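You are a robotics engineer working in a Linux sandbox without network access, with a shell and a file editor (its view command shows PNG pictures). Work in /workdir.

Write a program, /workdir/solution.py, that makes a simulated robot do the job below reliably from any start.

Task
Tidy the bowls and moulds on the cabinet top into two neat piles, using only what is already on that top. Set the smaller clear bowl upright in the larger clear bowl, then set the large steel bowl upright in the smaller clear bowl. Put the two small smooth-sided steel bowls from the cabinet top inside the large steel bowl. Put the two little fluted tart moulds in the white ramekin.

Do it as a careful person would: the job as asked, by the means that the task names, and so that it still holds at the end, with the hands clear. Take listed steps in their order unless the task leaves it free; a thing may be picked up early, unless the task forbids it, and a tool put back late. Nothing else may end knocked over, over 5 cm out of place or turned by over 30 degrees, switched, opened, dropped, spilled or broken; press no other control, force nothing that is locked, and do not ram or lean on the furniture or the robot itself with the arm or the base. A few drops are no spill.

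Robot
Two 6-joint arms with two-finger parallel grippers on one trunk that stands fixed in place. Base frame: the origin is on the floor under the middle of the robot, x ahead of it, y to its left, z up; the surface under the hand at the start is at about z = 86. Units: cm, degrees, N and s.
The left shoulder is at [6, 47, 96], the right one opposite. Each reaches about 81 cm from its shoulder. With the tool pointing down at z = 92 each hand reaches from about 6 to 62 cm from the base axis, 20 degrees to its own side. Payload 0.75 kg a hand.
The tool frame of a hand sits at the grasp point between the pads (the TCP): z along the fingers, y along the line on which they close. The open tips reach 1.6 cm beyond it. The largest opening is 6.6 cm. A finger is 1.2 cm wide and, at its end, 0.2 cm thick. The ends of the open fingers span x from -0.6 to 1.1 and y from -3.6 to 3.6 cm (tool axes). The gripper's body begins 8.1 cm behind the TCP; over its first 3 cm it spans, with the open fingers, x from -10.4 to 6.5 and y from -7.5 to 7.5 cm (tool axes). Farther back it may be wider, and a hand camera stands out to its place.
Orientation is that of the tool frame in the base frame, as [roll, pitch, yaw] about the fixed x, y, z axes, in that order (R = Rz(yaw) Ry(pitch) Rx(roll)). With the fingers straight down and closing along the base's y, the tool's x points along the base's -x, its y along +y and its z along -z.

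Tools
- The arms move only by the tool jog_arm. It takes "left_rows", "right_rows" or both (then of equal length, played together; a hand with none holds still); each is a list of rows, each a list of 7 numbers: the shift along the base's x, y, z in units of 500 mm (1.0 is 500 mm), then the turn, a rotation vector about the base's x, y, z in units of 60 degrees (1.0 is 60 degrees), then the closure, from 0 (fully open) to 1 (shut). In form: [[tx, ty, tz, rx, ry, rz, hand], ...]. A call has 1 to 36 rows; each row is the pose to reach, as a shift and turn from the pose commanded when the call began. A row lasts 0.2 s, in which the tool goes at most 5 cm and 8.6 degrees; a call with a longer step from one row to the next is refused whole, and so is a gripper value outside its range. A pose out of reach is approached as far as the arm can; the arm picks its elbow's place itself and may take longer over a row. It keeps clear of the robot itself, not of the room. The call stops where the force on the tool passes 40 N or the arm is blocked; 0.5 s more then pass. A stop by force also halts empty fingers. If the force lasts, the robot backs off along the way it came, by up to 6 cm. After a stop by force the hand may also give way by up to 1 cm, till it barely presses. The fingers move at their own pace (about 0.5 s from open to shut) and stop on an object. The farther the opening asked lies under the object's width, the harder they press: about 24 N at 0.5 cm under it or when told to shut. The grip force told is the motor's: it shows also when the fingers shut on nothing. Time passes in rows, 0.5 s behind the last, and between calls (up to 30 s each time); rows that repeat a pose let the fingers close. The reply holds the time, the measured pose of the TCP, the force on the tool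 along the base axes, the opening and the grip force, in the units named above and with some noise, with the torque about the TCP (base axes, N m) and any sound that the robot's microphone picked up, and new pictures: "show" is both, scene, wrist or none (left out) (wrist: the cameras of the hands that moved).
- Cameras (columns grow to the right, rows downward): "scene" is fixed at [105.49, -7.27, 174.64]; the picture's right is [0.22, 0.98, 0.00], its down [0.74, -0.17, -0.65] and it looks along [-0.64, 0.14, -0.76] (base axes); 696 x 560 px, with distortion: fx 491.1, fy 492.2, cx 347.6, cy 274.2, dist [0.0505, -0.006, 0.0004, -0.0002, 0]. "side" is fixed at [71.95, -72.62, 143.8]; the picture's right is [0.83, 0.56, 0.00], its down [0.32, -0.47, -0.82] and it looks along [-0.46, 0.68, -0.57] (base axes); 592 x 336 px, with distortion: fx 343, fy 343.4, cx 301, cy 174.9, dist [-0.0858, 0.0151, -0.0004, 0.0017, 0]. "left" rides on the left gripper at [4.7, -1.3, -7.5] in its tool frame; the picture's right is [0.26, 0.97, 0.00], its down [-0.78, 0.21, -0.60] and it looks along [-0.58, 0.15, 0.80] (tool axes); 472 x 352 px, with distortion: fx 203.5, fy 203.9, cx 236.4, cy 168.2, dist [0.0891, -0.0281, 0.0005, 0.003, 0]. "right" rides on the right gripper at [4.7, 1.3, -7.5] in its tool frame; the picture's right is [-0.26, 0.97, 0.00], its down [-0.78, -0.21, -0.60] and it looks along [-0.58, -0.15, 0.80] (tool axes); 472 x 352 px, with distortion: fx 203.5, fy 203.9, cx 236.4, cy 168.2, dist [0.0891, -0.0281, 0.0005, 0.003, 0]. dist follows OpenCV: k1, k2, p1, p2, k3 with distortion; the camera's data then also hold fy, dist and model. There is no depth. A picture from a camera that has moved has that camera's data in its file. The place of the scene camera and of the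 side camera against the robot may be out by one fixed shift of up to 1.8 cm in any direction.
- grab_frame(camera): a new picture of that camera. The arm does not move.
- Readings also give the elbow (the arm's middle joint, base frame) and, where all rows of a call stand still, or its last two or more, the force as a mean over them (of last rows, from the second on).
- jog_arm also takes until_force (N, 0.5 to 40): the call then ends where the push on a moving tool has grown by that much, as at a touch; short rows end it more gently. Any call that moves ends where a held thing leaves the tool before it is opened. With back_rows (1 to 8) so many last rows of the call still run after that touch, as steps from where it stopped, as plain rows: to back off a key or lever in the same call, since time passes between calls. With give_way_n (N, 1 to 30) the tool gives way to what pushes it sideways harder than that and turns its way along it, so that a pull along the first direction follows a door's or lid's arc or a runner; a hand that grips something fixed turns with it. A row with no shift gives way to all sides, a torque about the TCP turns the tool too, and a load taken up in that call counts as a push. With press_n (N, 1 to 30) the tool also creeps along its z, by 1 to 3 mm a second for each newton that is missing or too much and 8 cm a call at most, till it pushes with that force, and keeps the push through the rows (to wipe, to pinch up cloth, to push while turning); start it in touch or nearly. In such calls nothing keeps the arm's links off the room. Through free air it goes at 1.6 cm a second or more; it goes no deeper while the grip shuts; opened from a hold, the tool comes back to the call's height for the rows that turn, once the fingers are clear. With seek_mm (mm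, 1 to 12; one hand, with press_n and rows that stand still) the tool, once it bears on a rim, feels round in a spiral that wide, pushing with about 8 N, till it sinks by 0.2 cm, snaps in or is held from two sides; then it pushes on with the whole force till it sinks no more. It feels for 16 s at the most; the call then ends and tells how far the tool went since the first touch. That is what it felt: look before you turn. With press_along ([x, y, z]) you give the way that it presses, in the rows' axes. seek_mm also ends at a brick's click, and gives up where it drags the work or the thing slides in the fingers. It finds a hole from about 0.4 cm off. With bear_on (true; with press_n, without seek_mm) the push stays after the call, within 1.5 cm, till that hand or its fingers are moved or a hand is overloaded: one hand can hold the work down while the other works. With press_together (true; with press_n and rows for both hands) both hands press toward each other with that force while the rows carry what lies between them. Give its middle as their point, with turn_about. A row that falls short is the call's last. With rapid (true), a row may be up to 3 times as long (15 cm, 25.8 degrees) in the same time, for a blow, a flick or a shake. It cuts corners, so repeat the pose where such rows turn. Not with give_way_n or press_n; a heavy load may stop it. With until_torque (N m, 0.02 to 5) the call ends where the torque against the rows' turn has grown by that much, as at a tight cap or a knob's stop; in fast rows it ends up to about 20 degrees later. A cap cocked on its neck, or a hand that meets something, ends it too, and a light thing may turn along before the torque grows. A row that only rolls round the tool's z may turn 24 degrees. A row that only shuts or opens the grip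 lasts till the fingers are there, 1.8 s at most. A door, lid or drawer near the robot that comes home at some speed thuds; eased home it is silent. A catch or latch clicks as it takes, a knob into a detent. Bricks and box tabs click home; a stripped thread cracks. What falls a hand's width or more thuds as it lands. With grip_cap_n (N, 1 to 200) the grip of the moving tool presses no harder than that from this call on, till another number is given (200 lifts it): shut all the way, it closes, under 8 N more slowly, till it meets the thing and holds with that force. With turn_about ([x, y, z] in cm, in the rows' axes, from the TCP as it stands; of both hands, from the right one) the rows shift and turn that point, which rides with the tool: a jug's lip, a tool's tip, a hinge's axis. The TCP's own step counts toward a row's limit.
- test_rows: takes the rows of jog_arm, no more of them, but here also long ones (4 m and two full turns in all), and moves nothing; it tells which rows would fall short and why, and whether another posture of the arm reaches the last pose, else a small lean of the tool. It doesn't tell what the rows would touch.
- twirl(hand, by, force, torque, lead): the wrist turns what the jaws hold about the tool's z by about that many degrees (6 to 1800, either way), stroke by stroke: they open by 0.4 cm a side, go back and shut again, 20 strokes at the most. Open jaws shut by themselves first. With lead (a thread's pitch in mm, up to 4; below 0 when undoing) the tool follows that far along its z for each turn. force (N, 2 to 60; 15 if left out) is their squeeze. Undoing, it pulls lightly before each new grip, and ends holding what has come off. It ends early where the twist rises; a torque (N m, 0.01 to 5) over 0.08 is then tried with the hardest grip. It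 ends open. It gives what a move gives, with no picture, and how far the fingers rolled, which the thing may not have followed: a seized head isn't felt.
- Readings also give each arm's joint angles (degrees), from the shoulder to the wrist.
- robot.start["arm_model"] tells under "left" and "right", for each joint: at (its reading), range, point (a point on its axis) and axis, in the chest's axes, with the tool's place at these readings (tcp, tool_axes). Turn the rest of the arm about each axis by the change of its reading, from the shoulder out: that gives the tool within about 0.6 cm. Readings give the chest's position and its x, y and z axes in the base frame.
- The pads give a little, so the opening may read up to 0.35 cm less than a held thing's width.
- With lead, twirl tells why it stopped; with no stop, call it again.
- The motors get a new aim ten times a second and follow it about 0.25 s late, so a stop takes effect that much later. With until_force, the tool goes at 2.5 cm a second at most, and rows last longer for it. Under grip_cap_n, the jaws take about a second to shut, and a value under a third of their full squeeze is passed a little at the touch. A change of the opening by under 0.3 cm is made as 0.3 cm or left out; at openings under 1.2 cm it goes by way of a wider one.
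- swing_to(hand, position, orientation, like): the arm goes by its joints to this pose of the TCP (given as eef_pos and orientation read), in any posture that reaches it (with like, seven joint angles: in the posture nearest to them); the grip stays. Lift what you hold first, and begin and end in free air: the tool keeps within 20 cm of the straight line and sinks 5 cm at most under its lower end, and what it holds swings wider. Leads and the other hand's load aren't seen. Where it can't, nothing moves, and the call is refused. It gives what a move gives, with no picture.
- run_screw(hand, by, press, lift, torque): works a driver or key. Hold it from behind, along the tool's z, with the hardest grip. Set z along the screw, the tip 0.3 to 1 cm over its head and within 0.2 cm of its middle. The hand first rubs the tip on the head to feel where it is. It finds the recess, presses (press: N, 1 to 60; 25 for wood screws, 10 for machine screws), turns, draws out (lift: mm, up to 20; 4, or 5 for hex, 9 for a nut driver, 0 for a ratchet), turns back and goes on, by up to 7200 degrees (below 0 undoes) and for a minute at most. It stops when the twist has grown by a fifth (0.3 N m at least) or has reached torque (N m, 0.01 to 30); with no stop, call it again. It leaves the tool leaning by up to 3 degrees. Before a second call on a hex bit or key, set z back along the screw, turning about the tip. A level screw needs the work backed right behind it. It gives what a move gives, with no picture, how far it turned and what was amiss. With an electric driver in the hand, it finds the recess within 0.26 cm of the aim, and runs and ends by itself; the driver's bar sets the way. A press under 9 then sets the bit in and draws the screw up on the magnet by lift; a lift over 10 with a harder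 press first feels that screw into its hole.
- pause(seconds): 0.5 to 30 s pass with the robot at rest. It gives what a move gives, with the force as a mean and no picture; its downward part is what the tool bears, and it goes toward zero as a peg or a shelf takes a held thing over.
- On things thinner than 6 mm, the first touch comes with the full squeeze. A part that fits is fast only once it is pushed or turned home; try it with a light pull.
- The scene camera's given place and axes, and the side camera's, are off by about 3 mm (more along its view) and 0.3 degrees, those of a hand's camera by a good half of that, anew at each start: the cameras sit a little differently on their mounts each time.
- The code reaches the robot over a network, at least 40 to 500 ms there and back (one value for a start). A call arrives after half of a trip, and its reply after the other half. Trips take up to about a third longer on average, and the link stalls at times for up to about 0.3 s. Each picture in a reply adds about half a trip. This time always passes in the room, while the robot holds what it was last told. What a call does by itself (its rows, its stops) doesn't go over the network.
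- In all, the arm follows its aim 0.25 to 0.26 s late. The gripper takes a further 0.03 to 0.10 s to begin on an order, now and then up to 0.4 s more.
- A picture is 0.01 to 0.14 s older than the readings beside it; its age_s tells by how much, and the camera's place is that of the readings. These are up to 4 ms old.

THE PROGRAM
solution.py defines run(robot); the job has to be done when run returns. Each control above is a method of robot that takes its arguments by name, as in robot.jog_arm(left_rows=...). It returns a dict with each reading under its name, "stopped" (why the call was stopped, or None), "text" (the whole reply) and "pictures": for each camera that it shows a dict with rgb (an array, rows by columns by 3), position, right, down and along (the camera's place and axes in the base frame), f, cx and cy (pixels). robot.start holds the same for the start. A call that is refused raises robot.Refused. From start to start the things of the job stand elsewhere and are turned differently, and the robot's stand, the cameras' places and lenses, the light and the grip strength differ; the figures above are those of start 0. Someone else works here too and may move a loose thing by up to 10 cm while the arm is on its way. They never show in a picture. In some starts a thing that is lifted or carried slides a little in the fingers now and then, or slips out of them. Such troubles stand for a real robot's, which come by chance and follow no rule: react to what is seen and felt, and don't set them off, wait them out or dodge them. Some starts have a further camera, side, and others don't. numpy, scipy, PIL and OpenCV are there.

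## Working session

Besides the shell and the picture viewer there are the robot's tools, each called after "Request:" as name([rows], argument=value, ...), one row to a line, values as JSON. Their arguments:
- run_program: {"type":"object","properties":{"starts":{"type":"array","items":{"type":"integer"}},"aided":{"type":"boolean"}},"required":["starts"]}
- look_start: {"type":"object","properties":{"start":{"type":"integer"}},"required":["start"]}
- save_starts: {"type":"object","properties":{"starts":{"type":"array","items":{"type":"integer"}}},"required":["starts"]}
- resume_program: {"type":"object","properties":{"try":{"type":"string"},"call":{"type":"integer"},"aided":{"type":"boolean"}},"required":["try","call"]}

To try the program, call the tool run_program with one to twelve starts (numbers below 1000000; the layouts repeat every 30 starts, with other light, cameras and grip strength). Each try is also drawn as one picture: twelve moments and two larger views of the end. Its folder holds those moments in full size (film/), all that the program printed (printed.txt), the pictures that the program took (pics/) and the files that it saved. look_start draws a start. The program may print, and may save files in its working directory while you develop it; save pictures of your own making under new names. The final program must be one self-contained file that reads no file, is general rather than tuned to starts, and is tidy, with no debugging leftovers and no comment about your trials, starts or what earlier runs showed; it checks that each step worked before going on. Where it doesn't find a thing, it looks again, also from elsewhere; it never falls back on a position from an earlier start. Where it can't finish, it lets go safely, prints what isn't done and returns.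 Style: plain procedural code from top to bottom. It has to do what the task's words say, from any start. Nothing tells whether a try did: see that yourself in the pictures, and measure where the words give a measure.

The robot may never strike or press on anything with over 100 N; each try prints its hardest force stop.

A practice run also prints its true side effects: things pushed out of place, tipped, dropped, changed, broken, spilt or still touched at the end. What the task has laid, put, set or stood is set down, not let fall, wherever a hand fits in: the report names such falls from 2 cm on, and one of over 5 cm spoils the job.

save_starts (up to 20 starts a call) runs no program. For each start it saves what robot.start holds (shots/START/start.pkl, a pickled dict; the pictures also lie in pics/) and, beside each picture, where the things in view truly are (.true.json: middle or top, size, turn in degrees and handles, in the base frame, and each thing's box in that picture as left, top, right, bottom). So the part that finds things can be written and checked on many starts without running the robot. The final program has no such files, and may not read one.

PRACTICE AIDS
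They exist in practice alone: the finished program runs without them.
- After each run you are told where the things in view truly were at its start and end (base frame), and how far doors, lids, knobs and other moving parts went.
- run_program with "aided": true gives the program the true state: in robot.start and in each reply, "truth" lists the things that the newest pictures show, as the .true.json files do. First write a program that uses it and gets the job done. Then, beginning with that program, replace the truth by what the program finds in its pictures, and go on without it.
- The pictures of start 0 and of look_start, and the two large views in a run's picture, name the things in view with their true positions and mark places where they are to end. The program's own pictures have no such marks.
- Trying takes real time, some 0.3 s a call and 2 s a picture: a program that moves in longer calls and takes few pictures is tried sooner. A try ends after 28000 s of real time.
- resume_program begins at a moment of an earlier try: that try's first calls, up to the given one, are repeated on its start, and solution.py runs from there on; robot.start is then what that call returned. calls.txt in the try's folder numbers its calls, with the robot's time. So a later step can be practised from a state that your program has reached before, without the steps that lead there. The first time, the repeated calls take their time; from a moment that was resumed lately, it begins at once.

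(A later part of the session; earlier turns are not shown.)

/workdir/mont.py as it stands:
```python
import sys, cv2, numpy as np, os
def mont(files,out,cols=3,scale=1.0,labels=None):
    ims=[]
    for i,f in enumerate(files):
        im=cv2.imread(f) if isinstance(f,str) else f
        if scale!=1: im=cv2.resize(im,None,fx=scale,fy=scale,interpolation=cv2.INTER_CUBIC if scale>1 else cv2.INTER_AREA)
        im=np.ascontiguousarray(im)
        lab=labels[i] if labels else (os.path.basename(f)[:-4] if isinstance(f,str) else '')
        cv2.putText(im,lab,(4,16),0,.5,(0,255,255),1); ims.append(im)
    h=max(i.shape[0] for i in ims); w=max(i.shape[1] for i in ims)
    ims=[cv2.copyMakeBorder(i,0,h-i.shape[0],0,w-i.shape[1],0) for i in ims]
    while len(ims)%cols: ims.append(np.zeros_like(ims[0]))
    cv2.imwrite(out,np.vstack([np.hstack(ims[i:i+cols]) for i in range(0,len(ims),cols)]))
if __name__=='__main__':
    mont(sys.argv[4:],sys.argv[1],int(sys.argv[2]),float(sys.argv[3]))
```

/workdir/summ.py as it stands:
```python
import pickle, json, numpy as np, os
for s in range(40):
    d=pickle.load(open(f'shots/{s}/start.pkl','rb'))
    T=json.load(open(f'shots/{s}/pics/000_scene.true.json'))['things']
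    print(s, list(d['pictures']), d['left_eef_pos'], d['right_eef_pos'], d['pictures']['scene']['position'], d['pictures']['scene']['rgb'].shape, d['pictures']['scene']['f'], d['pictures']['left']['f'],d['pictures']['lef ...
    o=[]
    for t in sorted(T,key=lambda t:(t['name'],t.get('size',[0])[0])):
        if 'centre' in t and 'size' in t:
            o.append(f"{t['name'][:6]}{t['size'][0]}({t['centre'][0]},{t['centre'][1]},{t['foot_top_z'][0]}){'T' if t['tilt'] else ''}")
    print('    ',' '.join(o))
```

```bash
cd /workdir; cut -c1-230 runs/004_start0/printed.txt | head -135
```

```text
1 right at [ 30.15 -34.8  109.97] err [ 0.15  0.2  -0.03] [ 0.   0.8 -0. ] F [9.7, 7.2, 6.5] None 6.6 0.1 []
6 goto 1 [45.68 18.96 97.7 ] [0.05 0.03 0.07]
11 goto 2 [47.57 17.7  91.77] [ 0.11  0.07 -0.3 ]
12 left at [47.49 17.65 91.76] err [-0.08 -0.05 -0.01] [0.1 0.  0. ] F [7.3, -4.1, 0.1] None 0.22 24.1 []
    gripped [('mid', [53.3, 12.0, 90.4], 10, [85.4, 95.3])]
13 left at [47.1  17.76 93.69] err [-0.36  0.13 -1.38] [ 1.   1.4 -0.1] F [-0.2, -1.0, -10.1] None 0.22 23.9 []
    lifted [('mid', [52.8, 12.1, 92.1], 9, [87.3, 97.0])]
14 left at [ 47.91  17.22 102.89] err [ 0.45 -0.41 -0.18] [-0.2  0.1 -0.1] F [-0.6, -0.1, -10.3] None 0.22 24.0 []
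    high [('mid', [53.6, 11.5, 101.6], 10, [96.7, 106.5])]
20 goto 2 [ 47.72   0.41 103.87] [-0.02  1.37  0.8 ]
    over [('mid', [52.3, -6.8, 102.1], 12, [96.8, 107.5])]
23 goto 1 [48.27 -1.19 96.45] [-0.17 -0.03 -0.02]
    low [('mid', [52.6, -8.3, 94.5], 11, [89.2, 99.8]), ('big', [53.0, -7.0, 90.0], 0, [86.0, 94.1])]
24 left at [48.52 -1.4  93.38] err [ 0.08 -0.24 -0.09] [-0.1  0.  -0.1] F [19.2, -20.5, 11.7] None 0.22 24.2 []
    down [('mid', [52.9, -8.5, 91.6], 11, [86.3, 96.9]), ('big', [52.3, -7.8, 90.2], 2, [85.7, 94.7])]
25 left at [48.53 -1.42 93.4 ] err [ 0.01 -0.02  0.02] [-0.1 -0.1  0. ] F [-1.6, 0.7, 0.4] None 1.2 0.0 []
    open [('mid', [52.8, -8.2, 91.5], 9, [86.3, 96.8]), ('big', [52.2, -7.5, 90.4], 4, [85.3, 95.4])]
26 left at [47.54 -0.38 96.57] err [-0.01 -0.09 -2.54] [ 1.5  1.5 -0.1] F [0.5, -1.2, -8.0] None 1.22 0.0 []
    off [('mid', [53.4, -5.9, 89.8], 0, [86.4, 93.3]), ('big', [53.4, -6.0, 90.0], 0, [86.0, 94.1])]
27 left at [ 38.    10.5  106.64] err [ 0.31 -0.43  2.07] [-0.9 -1.1  0.1] F [13.3, -14.0, 4.6] None 1.22 0.0 []
28 left at [ 32.08  40.56 111.23] err [0.08 0.56 1.23] [-1.4 -0.3  0.3] F [11.5, -2.5, 6.3] None 3.02 0.1 []
33 goto 1 [ 45.74 -31.91  97.15] [ 0.03 -0.07 -0.17]
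36 goto 1 [ 47.04 -31.17  91.34] [-0.12  0.12 -0.18]
37 right at [ 47.06 -31.26  91.25] err [ 0.02 -0.09 -0.09] [0.1 0.  0.1] F [-1.3, 0.3, 4.6] None 0.34 24.2 []
    gripped [('steel', [52.0, -27.4, 89.5], 8, [85.2, 93.8])]
38 right at [ 46.79 -31.43  92.34] err [-0.37 -0.14 -2.18] [-1.   2.6  0.1] F [0.8, 0.6, -11.1] None 0.34 24.2 []
    lifted [('steel', [51.6, -27.6, 90.4], 7, [86.2, 94.5])]
39 right at [ 47.71 -31.13 102.52] err [ 0.55  0.16 -0.  ] [ 0. -0.  0.] F [0.4, 1.7, -10.1] None 0.34 24.2 []
    high [('steel', [52.7, -27.3, 100.8], 8, [96.5, 105.1])]
43 goto 1 [ 48.72  -9.91 102.57] [-0.03  0.11  0.05]
    over [('steel', [52.0, -4.5, 100.8], 7, [96.6, 104.9])]
48 goto 2 [ 50.2  -11.64  95.32] [ 0.05 -0.12 -0.45]
    low [('steel', [53.4, -6.2, 93.5], 7, [89.3, 97.6]), ('mid', [53.4, -5.9, 89.8], 0, [86.4, 93.3]), ('big', [53.4, -6.0, 90.0], 0, [86.0, 94.1])]
49 right at [ 50.29 -11.55  93.37] err [ 0.14 -0.03  0.6 ] [ 0.3 -0.7  0. ] F [18.1, 13.8, 2.6] None 0.22 23.8 []
    down [('steel', [53.5, -6.1, 91.6], 8, [87.4, 95.8]), ('mid', [53.4, -5.9, 89.9], 0, [86.3, 93.4]), ('big', [53.4, -6.0, 90.0], 0, [86.0, 94.1])]
50 right at [ 50.25 -11.43  93.43] err [-0.04  0.12  0.06] [-0.1 -0.3  0.1] F [15.6, 11.9, 1.9] None 1.2 0.0 []
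    open [('steel', [53.3, -5.9, 89.9], 1, [86.7, 93.1]), ('mid', [53.3, -6.2, 89.9], 1, [86.3, 93.6]), ('big', [53.3, -6.0, 90.0], 0, [86.0, 94.1])]
51 right at [ 49.42 -11.87  98.34] err [-0.05  0.24 -0.95] [-0.3  0.7  0.1] F [1.5, 1.9, -8.3] None 1.22 0.1 []
    off [('steel', [53.2, -6.1, 89.8], 0, [86.8, 92.9]), ('mid', [53.2, -6.4, 89.8], 0, [86.4, 93.3]), ('big', [53.2, -6.3, 90.0], 0, [86.0, 94.1])]
52 right at [ 38.51 -21.37 108.19] err [0.43 0.31 1.85] [ 1. -1.  0.] F [12.7, 9.9, 3.9] None 1.22 0.1 []
53 right at [ 29.95 -35.3  111.06] err [-0.05 -0.3   1.06] [ 0.6 -0.8 -0.1] F [11.1, 6.8, 5.7] None 3.02 0.1 []
58 goto 1 [34.63 16.2  95.05] [ 0.1   0.02 -0.08]
60 goto 0 [35.93 14.74 89.4 ] [ 0.    0.06 -0.09]
61 left at [35.9  14.66 89.31] err [-0.03 -0.08 -0.09] [-0.1  0.1 -0.5] F [-2.0, 1.3, 4.3] None 0.48 24.4 []
    gripped [('cup', [38.1, 10.9, 88.5], 15, [85.5, 91.6]), ('cup', [38.5, 26.1, 87.7], 0, [86.0, 89.4])]
62 left at [35.66 15.04 90.69] err [-0.27  0.36 -1.8 ] [2.1 1.6 0.3] F [0.2, 0.2, -10.7] None 0.48 24.0 []
    lifted [('cup', [37.9, 11.3, 89.7], 13, [86.9, 92.6]), ('cup', [38.5, 26.1, 87.7], 0, [86.0, 89.4])]
63 left at [ 36.27  14.36 100.46] err [ 0.34 -0.32 -0.03] [-0.  -0.  -0.2] F [-0.5, 0.6, -10.1] None 0.48 23.7 []
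    high [('cup', [38.5, 10.5, 99.8], 15, [96.7, 102.9]), ('cup', [38.5, 26.1, 87.7], 0, [86.0, 89.4])]
69 goto 2 [ 48.05  -0.01 101.23] [-2.64  3.26  0.74]
    over [('cup', [50.2, -3.8, 100.6], 16, [97.4, 103.7]), ('cup', [38.5, 26.1, 87.7], 0, [86.0, 89.4])]
74 goto 2 [ 48.19  -0.21 100.81] [-5.5   5.36  6.58]
    low [('cup', [50.4, -4.0, 100.2], 16, [97.0, 103.3]), ('cup', [38.5, 26.1, 87.7], 0, [86.0, 89.4]), ('steel', [53.2, -6.1, 89.8], 0, [86.8, 92.9])]
75 left at [48.47 -0.49 99.81] err [-5.22  5.08  8.58] [-1.7 -1.1  0.4] F [3.5, -3.9, 5.1] None 0.46 24.4 []
    down [('cup', [50.6, -4.3, 99.1], 16, [96.0, 102.3]), ('cup', [38.5, 26.1, 87.7], 0, [86.0, 89.4]), ('steel', [53.2, -6.1, 89.8], 0, [86.8, 92.9])]
76 left at [48.42 -0.46 99.98] err [-0.05  0.03  0.17] [0. 0. 0.] F [-9.5, 10.6, -3.8] None 1.15 0.1 []
    open [('cup', [53.3, -6.8, 89.5], 170, [86.9, 92.1]), ('cup', [38.5, 26.1, 87.7], 0, [86.0, 89.4]), ('steel', [53.3, -6.5, 89.8], 0, [86.8, 92.9])]
77 left at [ 48.42  -0.46 100.  ] err [ 0.91 -1.02 -5.74] [-1.7 -1.1  0.4] F [-8.1, 10.2, -3.4] None 1.15 0.2 []
    off [('cup', [53.3, -6.8, 89.5], 170, [86.9, 92.1]), ('cup', [38.5, 26.1, 87.7], 0, [86.0, 89.4]), ('steel', [53.3, -6.5, 89.8], 0, [86.8, 92.9])]
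78 left at [ 38.91  10.25 107.6 ] err [ 0.46 -0.5  -0.4 ] [-0.1  0.2  0.2] F [14.3, -16.7, 6.5] None 1.15 0.1 []
84 goto 2 [33.68 29.33 94.95] [ 0.09  0.07 -0.18]
87 goto 1 [35.21 28.12 89.37] [-0.11 -0.03 -0.12]
88 left at [35.17 28.1  89.29] err [-0.04 -0.02 -0.08] [0.  0.2 0.1] F [-0.8, 1.8, 4.6] None 0.17 23.8 []
    gripped [('cup', [53.3, -6.8, 89.5], 170, [86.9, 92.1]), ('cup', [38.0, 25.6, 88.3], 14, [85.7, 91.0])]
89 left at [34.82 28.4  91.12] err [-0.5   0.25 -1.37] [ 1.1  1.9 -0.1] F [-1.1, -1.1, -10.5] None 0.17 23.8 []
    lifted [('cup', [53.3, -6.8, 89.5], 170, [86.9, 92.1]), ('cup', [37.6, 25.9, 90.0], 11, [87.5, 92.4])]
90 left at [ 35.65  27.98 100.41] err [ 0.33 -0.17 -0.08] [ 0.4 -0.1  0.1] F [0.2, -1.3, -10.4] None 0.17 24.2 []
    high [('cup', [53.3, -6.8, 89.5], 170, [86.9, 92.1]), ('cup', [38.5, 25.3, 99.2], 14, [96.6, 101.8])]
96 goto 2 [ 48.93   0.74 100.9 ] [-1.86  4.4   0.41]
    over [('cup', [53.3, -6.8, 89.5], 170, [86.9, 92.1]), ('cup', [51.3, -2.8, 99.8], 15, [97.1, 102.5])]
101 goto 2 [48.83  0.63 99.32] [-1.96  3.99 -6.48]
    low [('cup', [53.3, -6.8, 89.5], 170, [86.9, 92.1]), ('cup', [51.1, -2.8, 98.1], 13, [95.5, 100.7]), ('steel', [53.3, -6.5, 89.8], 0, [86.8, 92.9])]
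102 left at [48.83  0.61 99.39] err [-1.96  3.97 -3.41] [0.1 0.1 2. ] F [-2.4, 3.0, -4.5] None 0.17 23.9 []
    down [('cup', [53.3, -6.8, 89.5], 170, [86.9, 92.1]), ('cup', [51.1, -2.8, 98.1], 13, [95.5, 100.7]), ('steel', [53.3, -6.5, 89.8], 0, [86.8, 92.9])]
103 left at [48.84  0.62 98.55] err [ 0.01  0.01 -0.84] [0.6 0.6 0. ] F [-3.6, 4.5, -5.1] None 1.18 0.0 []
    open [('cup', [53.4, -6.8, 89.5], 169, [86.9, 92.1]), ('cup', [51.9, -3.3, 94.0], 30, [89.7, 98.2]), ('steel', [53.3, -6.5, 89.8], 0, [86.8, 92.9])]
104 left at [ 48.66   0.81 100.73] err [ 0.73 -0.83 -3.58] [-0.4 -0.4  1.8] F [-3.0, 3.4, -3.7] None 1.18 0.0 []
    off [('cup', [53.4, -6.8, 89.5], 169, [86.9, 92.1]), ('cup', [51.9, -3.3, 94.0], 30, [89.7, 98.2]), ('steel', [53.3, -6.5, 89.8], 0, [86.8, 92.9])]
105 left at [ 38.92  11.46 109.49] err [ 0.2  -0.59  0.76] [-0.4 -0.3 -0.2] F [13.7, -15.6, 7.1] None 1.18 0.0 []
106 left at [ 31.97  40.44 111.34] err [-0.03  0.44  1.34] [-1.1 -0.2 -0.2] F [12.0, -1.6, 6.7] None 2.98 0.0 []
113 goto 2 [ 29.6  -39.26  94.59] [ 0.05  0.05 -0.03]
116 goto 1 [ 31.53 -38.65  88.98] [ 0.03  0.03 -0.  ]
117 right at [ 31.5  -38.66  88.95] err [-0.03 -0.01 -0.03] [-0.   0.1 -0.1] F [-0.6, -0.5, 9.3] None 0.17 23.8 []
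    gripped [('mould', [33.5, -7.1, 87.4], 0, [86.0, 88.7]), ('mould', [34.1, -37.7, 87.4], 0, [86.0, 88.7])]
118 right at [ 31.12 -38.8   90.85] err [-0.38 -0.12 -1.13] [-0.5  1.8  0.3] F [3.6, 2.6, -12.3] None 0.17 23.7 []
    lifted [('mould', [33.5, -7.1, 87.4], 0, [86.0, 88.7]), ('mould', [33.7, -38.0, 89.2], 2, [87.7, 90.6])]
119 right at [ 31.67 -38.63 100.08] err [0.17 0.05 0.1 ] [-0.2 -0.2 -0.1] F [3.9, -0.4, -9.7] None 0.17 23.9 []
    high [('mould', [33.5, -7.1, 87.4], 0, [86.0, 88.7]), ('mould', [34.4, -37.9, 98.5], 1, [97.1, 99.9])]
123 goto 1 [ 31.79 -22.22 100.04] [0.07 0.16 0.06]
    over [('mould', [33.5, -7.1, 87.4], 0, [86.0, 88.7]), ('mould', [33.9, -20.3, 98.4], 0, [97.0, 99.8])]
126 goto 1 [ 31.82 -22.32  93.46] [-0.   -0.04 -0.08]
    low [('mould', [33.5, -7.1, 87.4], 0, [86.0, 88.7]), ('mould', [33.9, -20.4, 91.8], 1, [90.4, 93.2]), ('ram', [34.0, -20.2, 88.5], 0, [86.0, 91.0])]
127 right at [ 32.15 -22.06  91.45] err [0.33 0.22 0.91] [ 0.7 -1.3 -0. ] F [-0.8, -3.6, 19.6] None 0.17 23.8 []
    down [('mould', [33.5, -7.1, 87.4], 0, [86.0, 88.7]), ('mould', [34.2, -20.1, 89.9], 1, [88.4, 91.3]), ('ram', [34.0, -20.2, 88.5], 0, [86.0, 91.1])]
128 right at [ 32.19 -22.    91.57] err [0.04 0.06 0.12] [ 0.3 -0.1 -0.3] F [-0.9, -1.0, -0.5] None 1.15 0.1 []
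    open [('mould', [33.5, -7.1, 87.4], 0, [86.0, 88.7]), ('mould', [34.1, -20.2, 89.9], 6, [88.1, 91.7]), ('ram', [33.9, -20.3, 88.8], 4, [85.9, 91.7])]
129 right at [ 30.6  -23.34  94.92] err [-0.6  -0.39 -2.41] [-2.5  2.9  0.4] F [0.9, 1.3, -9.7] None 1.15 0.0 []
    off [('mould', [33.5, -7.1, 87.4], 0, [86.0, 88.7]), ('mould', [32.7, -21.6, 87.8], 0, [86.4, 89.1]), ('ram', [32.7, -21.3, 88.5], 0, [86.0, 91.0])]
130 right at [ 20.09 -33.4  103.92] err [0.33 0.31 1.  ] [ 1.  -0.8  0.2] F [6.8, 8.0, 5.1] None 1.15 0.0 []
135 goto 1 [ 30.53 -11.36  94.6 ] [-0.02  0.03 -0.02]
137 goto 0 [31.61 -9.77 89.1 ] [-0.1  -0.07  0.12]
138 right at [31.65 -9.8  89.01] err [ 0.04 -0.03 -0.09] [ 0.1 -0.3  0.2] F [0.2, 0.2, 6.2] None 0.0 18.4 []
    gripped [('mould', [34.4, -12.6, 87.4], 0, [86.0, 88.7]), ('mould', [32.7, -21.6, 87.8], 0, [86.4, 89.1])]
139 right at [ 31.45 -10.12  89.84] err [-0.26 -0.42 -2.14] [-1.9  1.3 -0.2] F [0.0, 1.1, -10.6] None 0.0 18.8 []
    lifted [('mould', [34.5, -12.7, 87.4], 0, [86.0, 88.7]), ('mould', [32.7, -21.6, 87.8], 0, [86.4, 89.1])]
140 right at [31.99 -9.31 99.97] err [ 0.28  0.39 -0.01] [-0.   0.1 -0.1] F [2.2, -0.2, -8.9] None 0.0 18.9 []
    high [('mould', [34.5, -12.7, 87.4], 0, [86.0, 88.7]), ('mould', [32.7, -21.6, 87.8], 0, [86.4, 89.1])]
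146 goto 2 [ 30.39 -23.46 100.08] [-0.04  0.03  0.1 ]
    over [('mould', [34.5, -12.7, 87.4], 0, [86.0, 88.7]), ('mould', [32.7, -21.6, 87.8], 0, [86.4, 89.1])]
151 goto 2 [ 30.45 -23.13 104.82] [0.02 0.06 0.14]
    low [('mould', [34.5, -12.7, 87.4], 0, [86.0, 88.7]), ('mould', [32.7, -21.6, 87.8], 0, [86.4, 89.1]), ('ram', [32.7, -21.3, 88.5], 0, [86.0, 91.0])]
152 right at [ 30.35 -23.4  102.24] err [-0.08 -0.21  0.56] [ 0.6 -0.5  0.1] F [3.8, 4.0, 6.1] None 0.0 18.9 []
    down [('mould', [34.5, -12.7, 87.4], 0, [86.0, 88.7]), ('mould', [32.7, -21.6, 87.8], 0, [86.4, 89.1]), ('ram', [32.7, -21.3, 88.5], 0, [86.0, 91.0])]
153 right at [ 30.36 -23.41 102.23] err [ 0.01 -0.01 -0.01] [-0.1 -0.1 -0. ] F [-1.6, -2.1, -2.7] None 1.2 0.0 []
    open [('mould', [34.5, -12.7, 87.4], 0, [86.0, 88.7]), ('mould', [32.7, -21.6, 87.8], 0, [86.4, 89.1]), ('ram', [32.7, -21.3, 88.5], 0, [86.0, 91.0])]
154 right at [ 29.48 -24.34 106.88] err [ 0.11  0.02 -1.11] [-0.8  0.9 -0.4] F [1.7, 2.6, -9.5] None 1.2 0.0 []
    off [('mould', [34.5, -12.7, 87.4], 0, [86.0, 88.7]), ('mould', [32.7, -21.6, 87.8], 0, [86.4, 89.1]), ('ram', [32.7, -21.3, 88.5], 0, [86.0, 91.0])]
155 right at [ 18.66 -34.46 115.62] err [-0.01  0.28  0.74] [ 0.6 -0.4 -0. ] F [4.6, 1.1, -8.1] None 1.2 0.0 []
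    end [('mould', [34.5, -12.7, 87.4], 0, [86.0, 88.7]), ('mould', [32.7, -21.6, 87.8], 0, [86.4, 89.1]), ('cup', [53.4, -6.8, 89.5], 169, [86.9, 92.1]), ('cup', [51.9, -3.3, 94.0], 30, [89.7, 98.2]), ('steel', [53.3, -6.5, 89.8]
```

View /workdir/runs/004_start0/film.png

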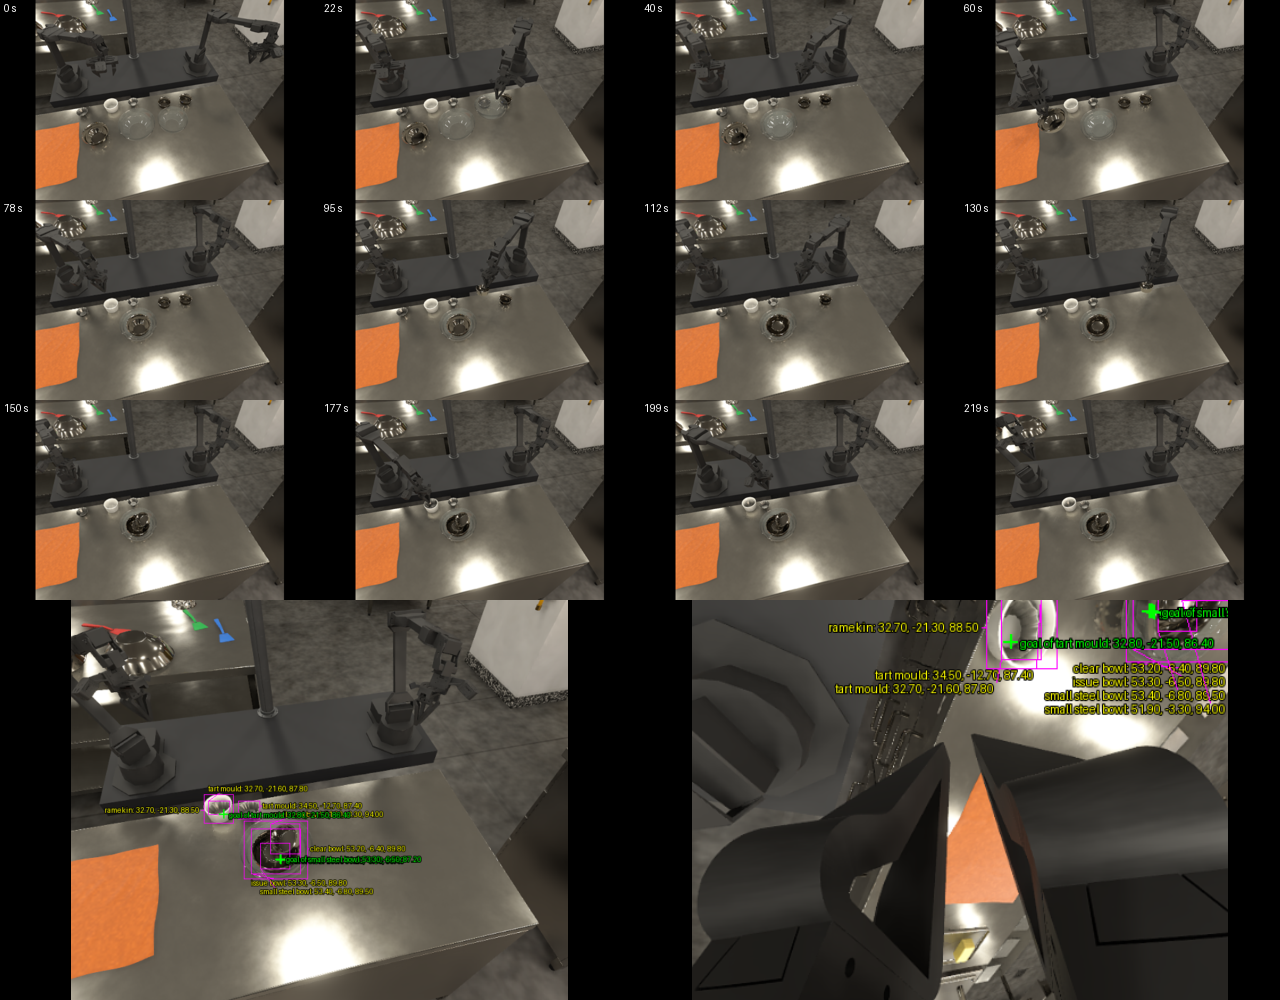

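```bash
cd /workdir; ls -la --time-style=full-iso runs/004_start0 | cut -c30-; ls -l --time-style=full-iso runs/004_start0/pics/*.png | awk '{print $7,$9}' | sed 's/runs.004_start0.pics.//' | sed -n '1~8p'; python3 - <<'E'
import sys; sys.path.insert(0,'/workdir')
from geo import *
from mont import mont
L=pickle.load(open('/workdir/runs/004_start0/log.pkl','rb'))
print([(i,list(r['pictures'])) for i,r in enumerate(L) if r['pictures']])
print(L[76]['text'][-300:]); print([k for k in L[76] if k not in L[75]], L[76]['stopped'])
idx=[(6,'left'),(12,'left'),(20,'left'),(24,'left'),(33,'right'),(37,'right'),(43,'right'),(49,'right'),(58,'left'),(61,'left'),(69,'left'),(113,'right'),(117,'right'),(123,'right'),(126,'right'),(127,'right')]
mont([L[i]['pictures'][s]['rgb'][:,:,::-1] for i,s in idx],'/workdir/v/a.png',4,1,[str(i) for i,s in idx])
E
```

```text
4096 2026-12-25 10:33:49.972557069 +0000 .
4096 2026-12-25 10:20:13.460522630 +0000 ..
3034 1970-01-01 00:00:00.000000000 +0000 calls.txt
4096 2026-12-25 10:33:49.956557068 +0000 film
2324 1970-01-01 00:00:00.000000000 +0000 film.png
1192 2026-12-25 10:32:23.576553425 +0000 log.pkl
4096 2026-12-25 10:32:23.537261709 +0000 pics
2353 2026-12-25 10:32:23.548553424 +0000 printed.txt
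2218 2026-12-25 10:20:13.466779062 +0000 solution.py
00:00:00.000000000 000_left.png
00:00:00.000000000 015_scene.png
00:00:00.000000000 038_right.png
00:00:00.000000000 056_right.png
00:00:00.000000000 072_scene.png
00:00:00.000000000 097_left.png
00:00:00.000000000 117_left.png
00:00:00.000000000 135_scene.png
00:00:00.000000000 153_right.png
00:00:00.000000000 171_right.png
[(0, ['scene', 'right', 'left', 'side']), (6, ['left']), (11, ['left']), (12, ['left']), (13, ['scene', 'left']), (15, ['scene']), (20, ['left']), (23, ['left']), (24, ['scene', 'left']), (25, ['left']), (26, ['left']), (33, ['right']), (36, ['right']), (37, ['right']), (38, ['scene', 'right']), (40, ['scene']), (43, ['right']), (48, ['right']), (49, ['scene', 'right']), (50, ['right']), (51, ['right']), (58, ['left']), (60, ['left']), (61, ['left']), (62, ['scene', 'left']), (64, ['scene']), (69, ['left']), (74, ['left']), (75, ['scene', 'left']), (76, ['left']), (77, ['left']), (84, ['left']), (87, ['left']), (88, ['left']), (89, ['scene', 'left']), (91, ['scene']), (96, ['left']), (101, ['left']), (102, ['scene', 'left']), (103, ['left']), (104, ['left']), (113, ['right']), (116, ['right']), (117, ['right']), (118, ['scene', 'right']), (120, ['scene']), (123, ['right']), (126, ['right']), (127, ['scene', 'right']), (128, ['right']), (129, ['right']), (135, ['right']), (137, ['right']), (138, ['right']), (139, ['scene', 'right']), (141, ['scene']), (146, ['right']), (151, ['right']), (152, ['scene', 'right']), (153, ['right']), (154, ['right']), (156, ['scene'])]
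ight_opening: 3.02
right_finger_force: 0.0
right_joint angles: [21.6, -28.2, 0.0, 108.9, 5.8, 82.9, 71.0]
right_elbow: [-2.29, -50.31, 125.31]
left joints allow a turn about the tool's z of: [10.0, 0.0]
chest position: [0.0, -0.0, 96.0]
chest axes: [[1.0, 0.0, 0.0], [0.0, 1.0, 0.0], [0.0, 0.0, 1.0]]
['left_mean force', 'right_mean force'] None
```

View /workdir/v/a.png

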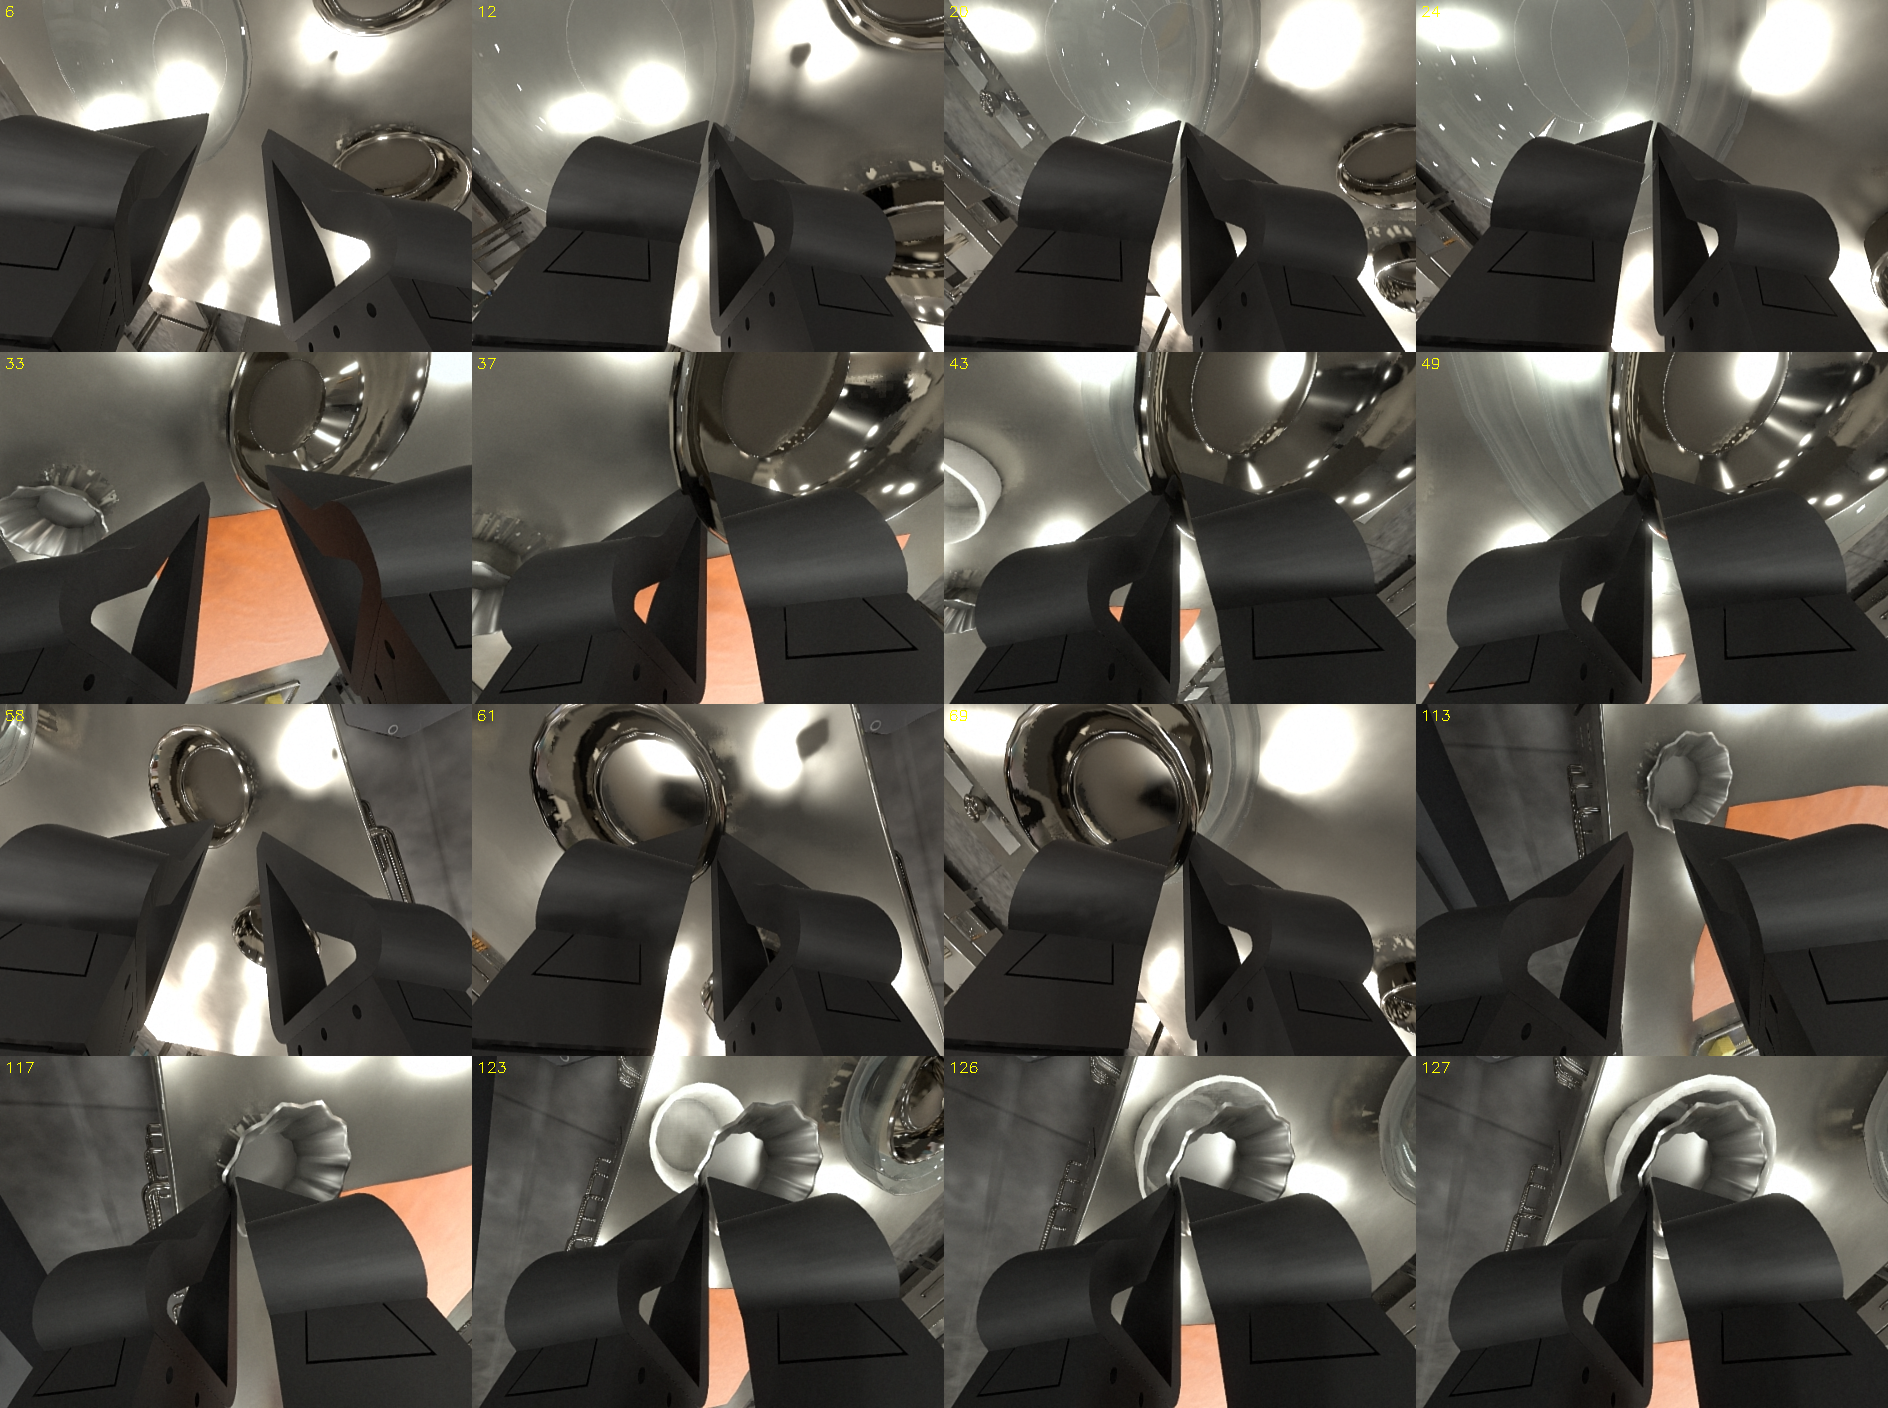

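```bash
cd /workdir; cat > kin.py <<'E'
import numpy as np
from scipy.spatial.transform import Rotation as Rot
def fk(m,q,jac=False):
    R=np.eye(3);t=np.zeros(3);ax=[];pt=[]
    for a,p,q0,qi in zip(m['axis'],m['point'],m['at'],q):
        a=np.array(a);p=np.array(p)
        ax.append(R@a);pt.append(R@p+t)
        if np.linalg.norm(a)<.5: continue
        Ri=Rot.from_rotvec(a/np.linalg.norm(a)*np.radians(qi-q0)).as_matrix()
        t=t+R@(p-Ri@p);R=R@Ri
    P=R@np.array(m['tcp'])+t; Rt=R@np.array(m['tool_axes']).T
    if jac:
        J=np.array([np.r_[np.cross(a,P-p),a] for a,p in zip(ax,pt)]).T
        return P+[0,0,96],Rt,J
    return P+[0,0,96],Rt
E
python3 - <<'E'
import sys; sys.path.insert(0,'/workdir')
from geo import *; from kin import *
np.set_printoptions(precision=2,suppress=True,linewidth=200)
L=pickle.load(open('/workdir/runs/004_start0/log.pkl','rb'))
for i in range(128,139):
    print(i,L[i]['clock'],L[i]['right_eef_pos'],[t['centre'] for t in L[i]['truth'] if t['name']=='tart mould'],list(L[i]['pictures']))
M=L[0]['arm_model']
for side,rng in(('left',range(0,29)),('right',range(107,135))):
  for i in rng:
    r=L[i];q=np.array(r[side+'_joint angles'])
    P,R,J=fk(M[side],q,True)
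    Rm=Rot.from_euler('xyz',r[side+'_orientation'],degrees=True).as_matrix()
    tau=J[:3].T@np.array(r[side+'_ft_force'])/100+J[3:].T@np.array(r[side+'_wrist_torque'])
    dq=q-np.array(L[max(i-1,0)][side+'_joint angles'])
    k=[0,1,3,4,5,6]
    print(i,'fkerr',P-r[side+'_eef_pos'],round(np.degrees(Rot.from_matrix(R@Rm.T).magnitude()),2),'dq',dq[k],'tau',tau[k])
E
ls -la --time-style=full-iso runs/003_start0 | cut -c30-; ls -la --time-style=full-iso shots | cut -c30- | sed -n '4,8p'; ls -l --time-style=full-iso summ.py
```

```text
128 179.3 [32.19, -22.0, 91.57] [[33.5, -7.1, 87.4], [34.1, -20.2, 89.9]] ['right']
129 181.6 [30.6, -23.34, 94.92] [[33.5, -7.1, 87.4], [32.7, -21.6, 87.8]] ['right']
130 183.8 [20.09, -33.4, 103.92] [[33.5, -7.1, 87.4], [32.7, -21.6, 87.8]] []
131 184.9 [19.88, -33.57, 105.61] [[33.5, -7.1, 87.4], [32.7, -21.6, 87.8]] []
132 187.6 [30.53, -11.68, 106.24] [[33.5, -7.1, 87.4], [32.7, -21.6, 87.8]] []
133 189.3 [30.73, -11.08, 95.08] [[33.5, -7.1, 87.4], [32.7, -21.6, 87.8]] []
134 190.4 [30.53, -11.36, 94.6] [[34.4, -12.6, 87.4], [32.7, -21.6, 87.8]] []
135 190.4 [30.53, -11.36, 94.6] [[34.4, -12.6, 87.4], [32.7, -21.6, 87.8]] ['right']
136 192.5 [31.61, -9.77, 89.1] [[34.4, -12.6, 87.4], [32.7, -21.6, 87.8]] []
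137 192.5 [31.61, -9.77, 89.1] [[34.4, -12.6, 87.4], [32.7, -21.6, 87.8]] ['right']
138 194.5 [31.65, -9.8, 89.01] [[34.4, -12.6, 87.4], [32.7, -21.6, 87.8]] ['right']
0 fkerr [ 0.01 -0.    0.01] 0.03 dq [0. 0. 0. 0. 0. 0.] tau [ 0.06 -0.02 -0.07  0.03  0.01  0.  ]
1 fkerr [-0.   -0.    0.01] 0.11 dq [0.1 0.  0.  0.1 0.  0. ] tau [ 0.26 -0.16 -0.65  0.07 -0.3   0.02]
2 fkerr [-0.01 -0.01 -0.  ] 0.08 dq [ 0.   0.   0.  -0.3  0.   0. ] tau [-0.19  0.32 -0.37 -0.02 -0.34 -0.  ]
3 fkerr [-0.01  0.01  0.01] 0.03 dq [ 70.    7.3  -0.8  -0.7 -28.7 125. ] tau [-0.17  1.36  5.71  0.03  4.01 -0.01]
4 fkerr [ 0.    0.04 -0.02] 0.03 dq [ -0.1   1.6  13.8   0.5 -18.4   0. ] tau [ 0.47 -2.66 -3.05  0.26 -0.91  0.07]
5 fkerr [0.01 0.05 0.  ] 0.06 dq [-0.4  0.2  0.1  0.4  0.7 -0.6] tau [ 0.34 -2.01 -1.08  0.07 -0.21  0.01]
6 fkerr [0.01 0.05 0.  ] 0.06 dq [0. 0. 0. 0. 0. 0.] tau [ 0.34 -2.01 -1.08  0.07 -0.21  0.01]
7 fkerr [ 0.    0.06 -0.05] 0.16 dq [ 0.   8.   0.   0.1 -7.1  0. ] tau [-0.04 -0.18  2.34 -0.08  1.83 -0.06]
8 fkerr [ 0.03  0.04 -0.06] 0.03 dq [ 0.   0.   0.   0.2 -0.4 -0.5] tau [-0.23 -0.06  0.55  0.03  0.63  0.06]
9 fkerr [ 0.03  0.02 -0.04] 0.13 dq [ 0.   0.   0.   0.  -0.2  0. ] tau [ 0.41 -1.09 -3.22  0.14 -1.7  -0.  ]
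10 fkerr [ 0.04  0.01 -0.02] 0.06 dq [ 0.   0.   0.  -0.5  0.   0.8] tau [-0.13  0.69 -0.78  0.02 -0.85  0.02]
11 fkerr [ 0.04  0.01 -0.02] 0.06 dq [0. 0. 0. 0. 0. 0.] tau [-0.13  0.69 -0.78  0.02 -0.85  0.02]
12 fkerr [-0.02  0.    0.  ] 0.03 dq [ 0.2 -0.1  0.1 -0.2  0.1  0.2] tau [-0.44 -0.52 -2.68 -0.09 -1.67  0.02]
13 fkerr [-0.01  0.01 -0.04] 0.04 dq [ 0.  -1.3 -2.2  0.5  4.9 -0.6] tau [ 0.47  4.86  3.21  0.04  0.4  -0.04]
14 fkerr [-0.03  0.02 -0.07] 0.11 dq [ -0.1  -2.7 -13.5   0.2  14.6  -0.1] tau [0.15 5.07 3.74 0.11 0.65 0.08]
15 fkerr [-0.03  0.02 -0.07] 0.11 dq [0. 0. 0. 0. 0. 0.] tau [0.15 5.07 3.74 0.11 0.65 0.08]
16 fkerr [-0.04 -0.03 -0.03] 0.07 dq [ 12.6  34.  -62.1  -0.5  25.6   0.3] tau [0.01 1.52 2.38 0.04 2.89 0.02]
17 fkerr [ 0.02  0.03 -0.05] 0.07 dq [ 0.1  0.7 -0.8  0.   0.3  0. ] tau [-0.39 -1.43 -0.27 -0.07  0.83 -0.02]
18 fkerr [0.   0.03 0.  ] 0.03 dq [0.1 0.3 0.2 0.1 0.1 0. ] tau [-0.3   0.67  1.76 -0.16  2.57 -0.02]
19 fkerr [-0.05 -0.01 -0.05] 0.12 dq [ 0.1  0.9 -1.   0.1  0.4  0. ] tau [ 0.15 -1.31 -0.84 -0.01 -0.33 -0.01]
20 fkerr [-0.05 -0.01 -0.05] 0.12 dq [0. 0. 0. 0. 0. 0.] tau [ 0.15 -1.31 -0.84 -0.01 -0.33 -0.01]
21 fkerr [-0.03 -0.01 -0.02] 0.06 dq [  0.2  -2.3  18.6   0.2 -14.9  -0.7] tau [-0.09 -3.35 -3.78 -0.1  -2.55  0.01]
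22 fkerr [-0.02 -0.   -0.01] 0.06 dq [ 0.3  1.4 -2.5  0.   1.2  0. ] tau [-0.61  5.4   8.07 -0.22  7.11 -0.03]
23 fkerr [-0.02 -0.   -0.01] 0.06 dq [0. 0. 0. 0. 0. 0.] tau [-0.61  5.4   8.07 -0.22  7.11 -0.03]
24 fkerr [ 0.01  0.02 -0.05] 0.08 dq [-0.1 -0.5  7.   0.1 -6.8  0.1] tau [-0.59 -7.79 -8.71 -0.17 -5.59  0.01]
25 fkerr [-0.    0.04 -0.07] 0.13 dq [0. 0. 0. 0. 0. 0.] tau [ 0.45 -0.14  0.19  0.14  0.33  0.03]
26 fkerr [-0.    0.01 -0.06] 0.15 dq [ 0.  -1.6 -3.6  0.2  7.5  0. ] tau [ 0.26  4.73  2.42  0.03 -0.01 -0.02]
27 fkerr [-0.01  0.02 -0.05] 0.11 dq [  0.2 -39.8  47.1  -0.6 -10.8   0.3] tau [-0.32 -0.36 -5.41 -0.21 -4.08 -0.07]
28 fkerr [-0.02  0.01 -0.05] 0.12 dq [-48.6 -37.5  30.1  18.8  14.6 -48.1] tau [-0.25 -0.18 -4.11  0.65 -2.84  0.03]
107 fkerr [0.01 0.03 0.02] 0.1 dq [ 0.   0.  -0.1  0.   0.   0.1] tau [ 0.24  0.89  1.82 -0.04  0.18 -0.01]
108 fkerr [-0.03  0.01 -0.04] 0.06 dq [ -2.9  -5.1  14.   -6.  -11.8  19.4] tau [ 0.36 -0.41 -4.28  0.35 -2.04 -0.  ]
109 fkerr [ 0.02  0.   -0.03] 0.02 dq [ -1.6   2.   19.9   0.6 -23.6  -1.6] tau [ 0.44 -1.44 -1.76  0.19  0.23 -0.04]
110 fkerr [-0.02  0.   -0.02] 0.11 dq [ 0.9  1.9  0.1 -0.6 -0.4  1.8] tau [-0.56 -0.24  1.6  -0.28  1.49  0.03]
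111 fkerr [-0.01 -0.   -0.04] 0.12 dq [ 0.   0.   0.   0.6  0.  -1.2] tau [ 0.14  0.86  4.16 -0.02  2.18 -0.04]
112 fkerr [ 0.    0.01 -0.01] 0.13 dq [ 0.2  0.2 -0.5 -0.6  0.   0.7] tau [ 0.07  0.71  2.62 -0.04  1.43 -0.06]
113 fkerr [ 0.    0.01 -0.01] 0.13 dq [0. 0. 0. 0. 0. 0.] tau [ 0.07  0.71  2.62 -0.04  1.43 -0.06]
114 fkerr [ 0.01 -0.01 -0.02] 0.01 dq [  0.1  11.5   3.3  -0.3 -15.5   0.8] tau [-0.06 -2.   -2.22  0.04 -0.15  0.04]
115 fkerr [0.01 0.01 0.  ] 0.03 dq [-0.3  0.2  0.5  0.6 -0.2 -0.8] tau [ 0.58 -1.53 -1.62  0.15  0.04 -0.04]
116 fkerr [0.01 0.01 0.  ] 0.03 dq [0. 0. 0. 0. 0. 0.] tau [ 0.58 -1.53 -1.62  0.15  0.04 -0.04]
117 fkerr [ 0.01  0.01 -0.01] 0.13 dq [ 0.   0.   0.1  0.  -0.1  0. ] tau [-0.07 -2.07 -2.18 -0.01 -0.13 -0.  ]
118 fkerr [ 0.03 -0.04  0.  ] 0.08 dq [-0.3 -2.7 -2.8  0.3  7.5 -1. ] tau [ 0.37  2.6   1.93  0.1  -0.47 -0.04]
119 fkerr [-0.01  0.05 -0.01] 0.1 dq [  0.5  -8.2 -12.6  -0.6  18.8   1.1] tau [-0.44  2.35  2.19 -0.18 -0.42  0.04]
120 fkerr [-0.01  0.05 -0.01] 0.1 dq [0. 0. 0. 0. 0. 0.] tau [-0.44  2.35  2.19 -0.18 -0.42  0.04]
121 fkerr [-0.03 -0.   -0.03] 0.03 dq [ 24.8  16.  -14.3   0.5  -2.5  -0.7] tau [-0.51  0.92  4.82 -0.36  2.54 -0.04]
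122 fkerr [-0.01  0.01  0.04] 0.03 dq [ 0.7  1.2 -0.1 -0.1 -0.5  0.3] tau [-0.17 -0.71  0.99  0.    1.31  0.03]
123 fkerr [-0.01  0.01  0.04] 0.03 dq [0. 0. 0. 0. 0. 0.] tau [-0.17 -0.71  0.99  0.    1.31  0.03]
124 fkerr [0.01 0.02 0.04] 0.11 dq [  0.    4.5   8.2   0.1 -13.2  -0.1] tau [ 0.1  -2.11 -1.9   0.11 -0.01  0.06]
125 fkerr [ 0.03  0.   -0.02] 0.1 dq [ 0.   0.5  0.2 -0.6  0.1  0.6] tau [-0.55 -0.84  0.8  -0.1   0.45  0.06]
126 fkerr [ 0.03  0.   -0.02] 0.1 dq [0. 0. 0. 0. 0. 0.] tau [-0.55 -0.84  0.8  -0.1   0.45  0.06]
127 fkerr [-0.03 -0.01 -0.04] 0.1 dq [ 0.1  2.2  2.4 -0.4 -5.9  0.3] tau [-0.67 -6.39 -4.73 -0.16 -0.3  -0.01]
128 fkerr [-0.01 -0.02 -0.01] 0.07 dq [ 0.  -0.2  0.   0.  -0.2  0.2] tau [-0.06  0.02  0.41  0.05  0.06  0.04]
129 fkerr [-0.02 -0.    0.01] 0.03 dq [-0.2 -4.4 -3.9  1.2 13.8 -1.5] tau [ 0.1   2.84  2.25  0.05 -0.21  0.01]
130 fkerr [-0.03  0.01 -0.03] 0.12 dq [  0.  -37.5  10.1  -0.1  22.4   0.4] tau [ 0.17 -0.57 -4.08  0.23 -2.71  0.03]
131 fkerr [0.   0.01 0.02] 0.06 dq [ 0.2  0.  -3.4 -0.2  3.7  0.3] tau [-0.47  1.16  2.08 -0.47 -0.18 -0.02]
132 fkerr [ 0.02  0.   -0.05] 0.12 dq [ 11.4  46.5 -38.1  -0.4  -8.1   0.2] tau [-0.36  1.37  5.14 -0.01  2.74  0.07]
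133 fkerr [-0.02 -0.02 -0.03] 0.02 dq [  0.1   5.6  14.8   0.4 -20.2  -1. ] tau [ 0.01 -2.76 -2.63 -0.05 -0.4  -0.02]
134 fkerr [-0.01  0.02 -0.02] 0.11 dq [ 0.   0.1  0.7  0.1 -0.2  0.5] tau [-0.59 -2.22 -1.81 -0.14 -0.2   0.02]

096 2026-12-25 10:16:34.208513382 +0000 .
096 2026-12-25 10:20:13.460522630 +0000 ..
296 1970-01-01 00:00:00.000000000 +0000 calls.txt
096 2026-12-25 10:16:34.200513382 +0000 film
085 1970-01-01 00:00:00.000000000 +0000 film.png
387 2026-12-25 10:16:19.368512756 +0000 log.pkl
096 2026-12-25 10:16:18.538930309 +0000 pics
026 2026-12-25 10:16:19.360512756 +0000 printed.txt
381 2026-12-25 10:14:49.506135627 +0000 solution.py
6 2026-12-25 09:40:51.264422996 +0000 0
6 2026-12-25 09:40:53.360423085 +0000 1
6 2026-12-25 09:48:55.400443416 +0000 10
6 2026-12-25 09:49:14.684444230 +0000 11
6 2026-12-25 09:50:34.284447587 +0000 12
-rw-r--r-- 1 agent agent 707 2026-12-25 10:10:38.212498367 +0000 summ.py
```

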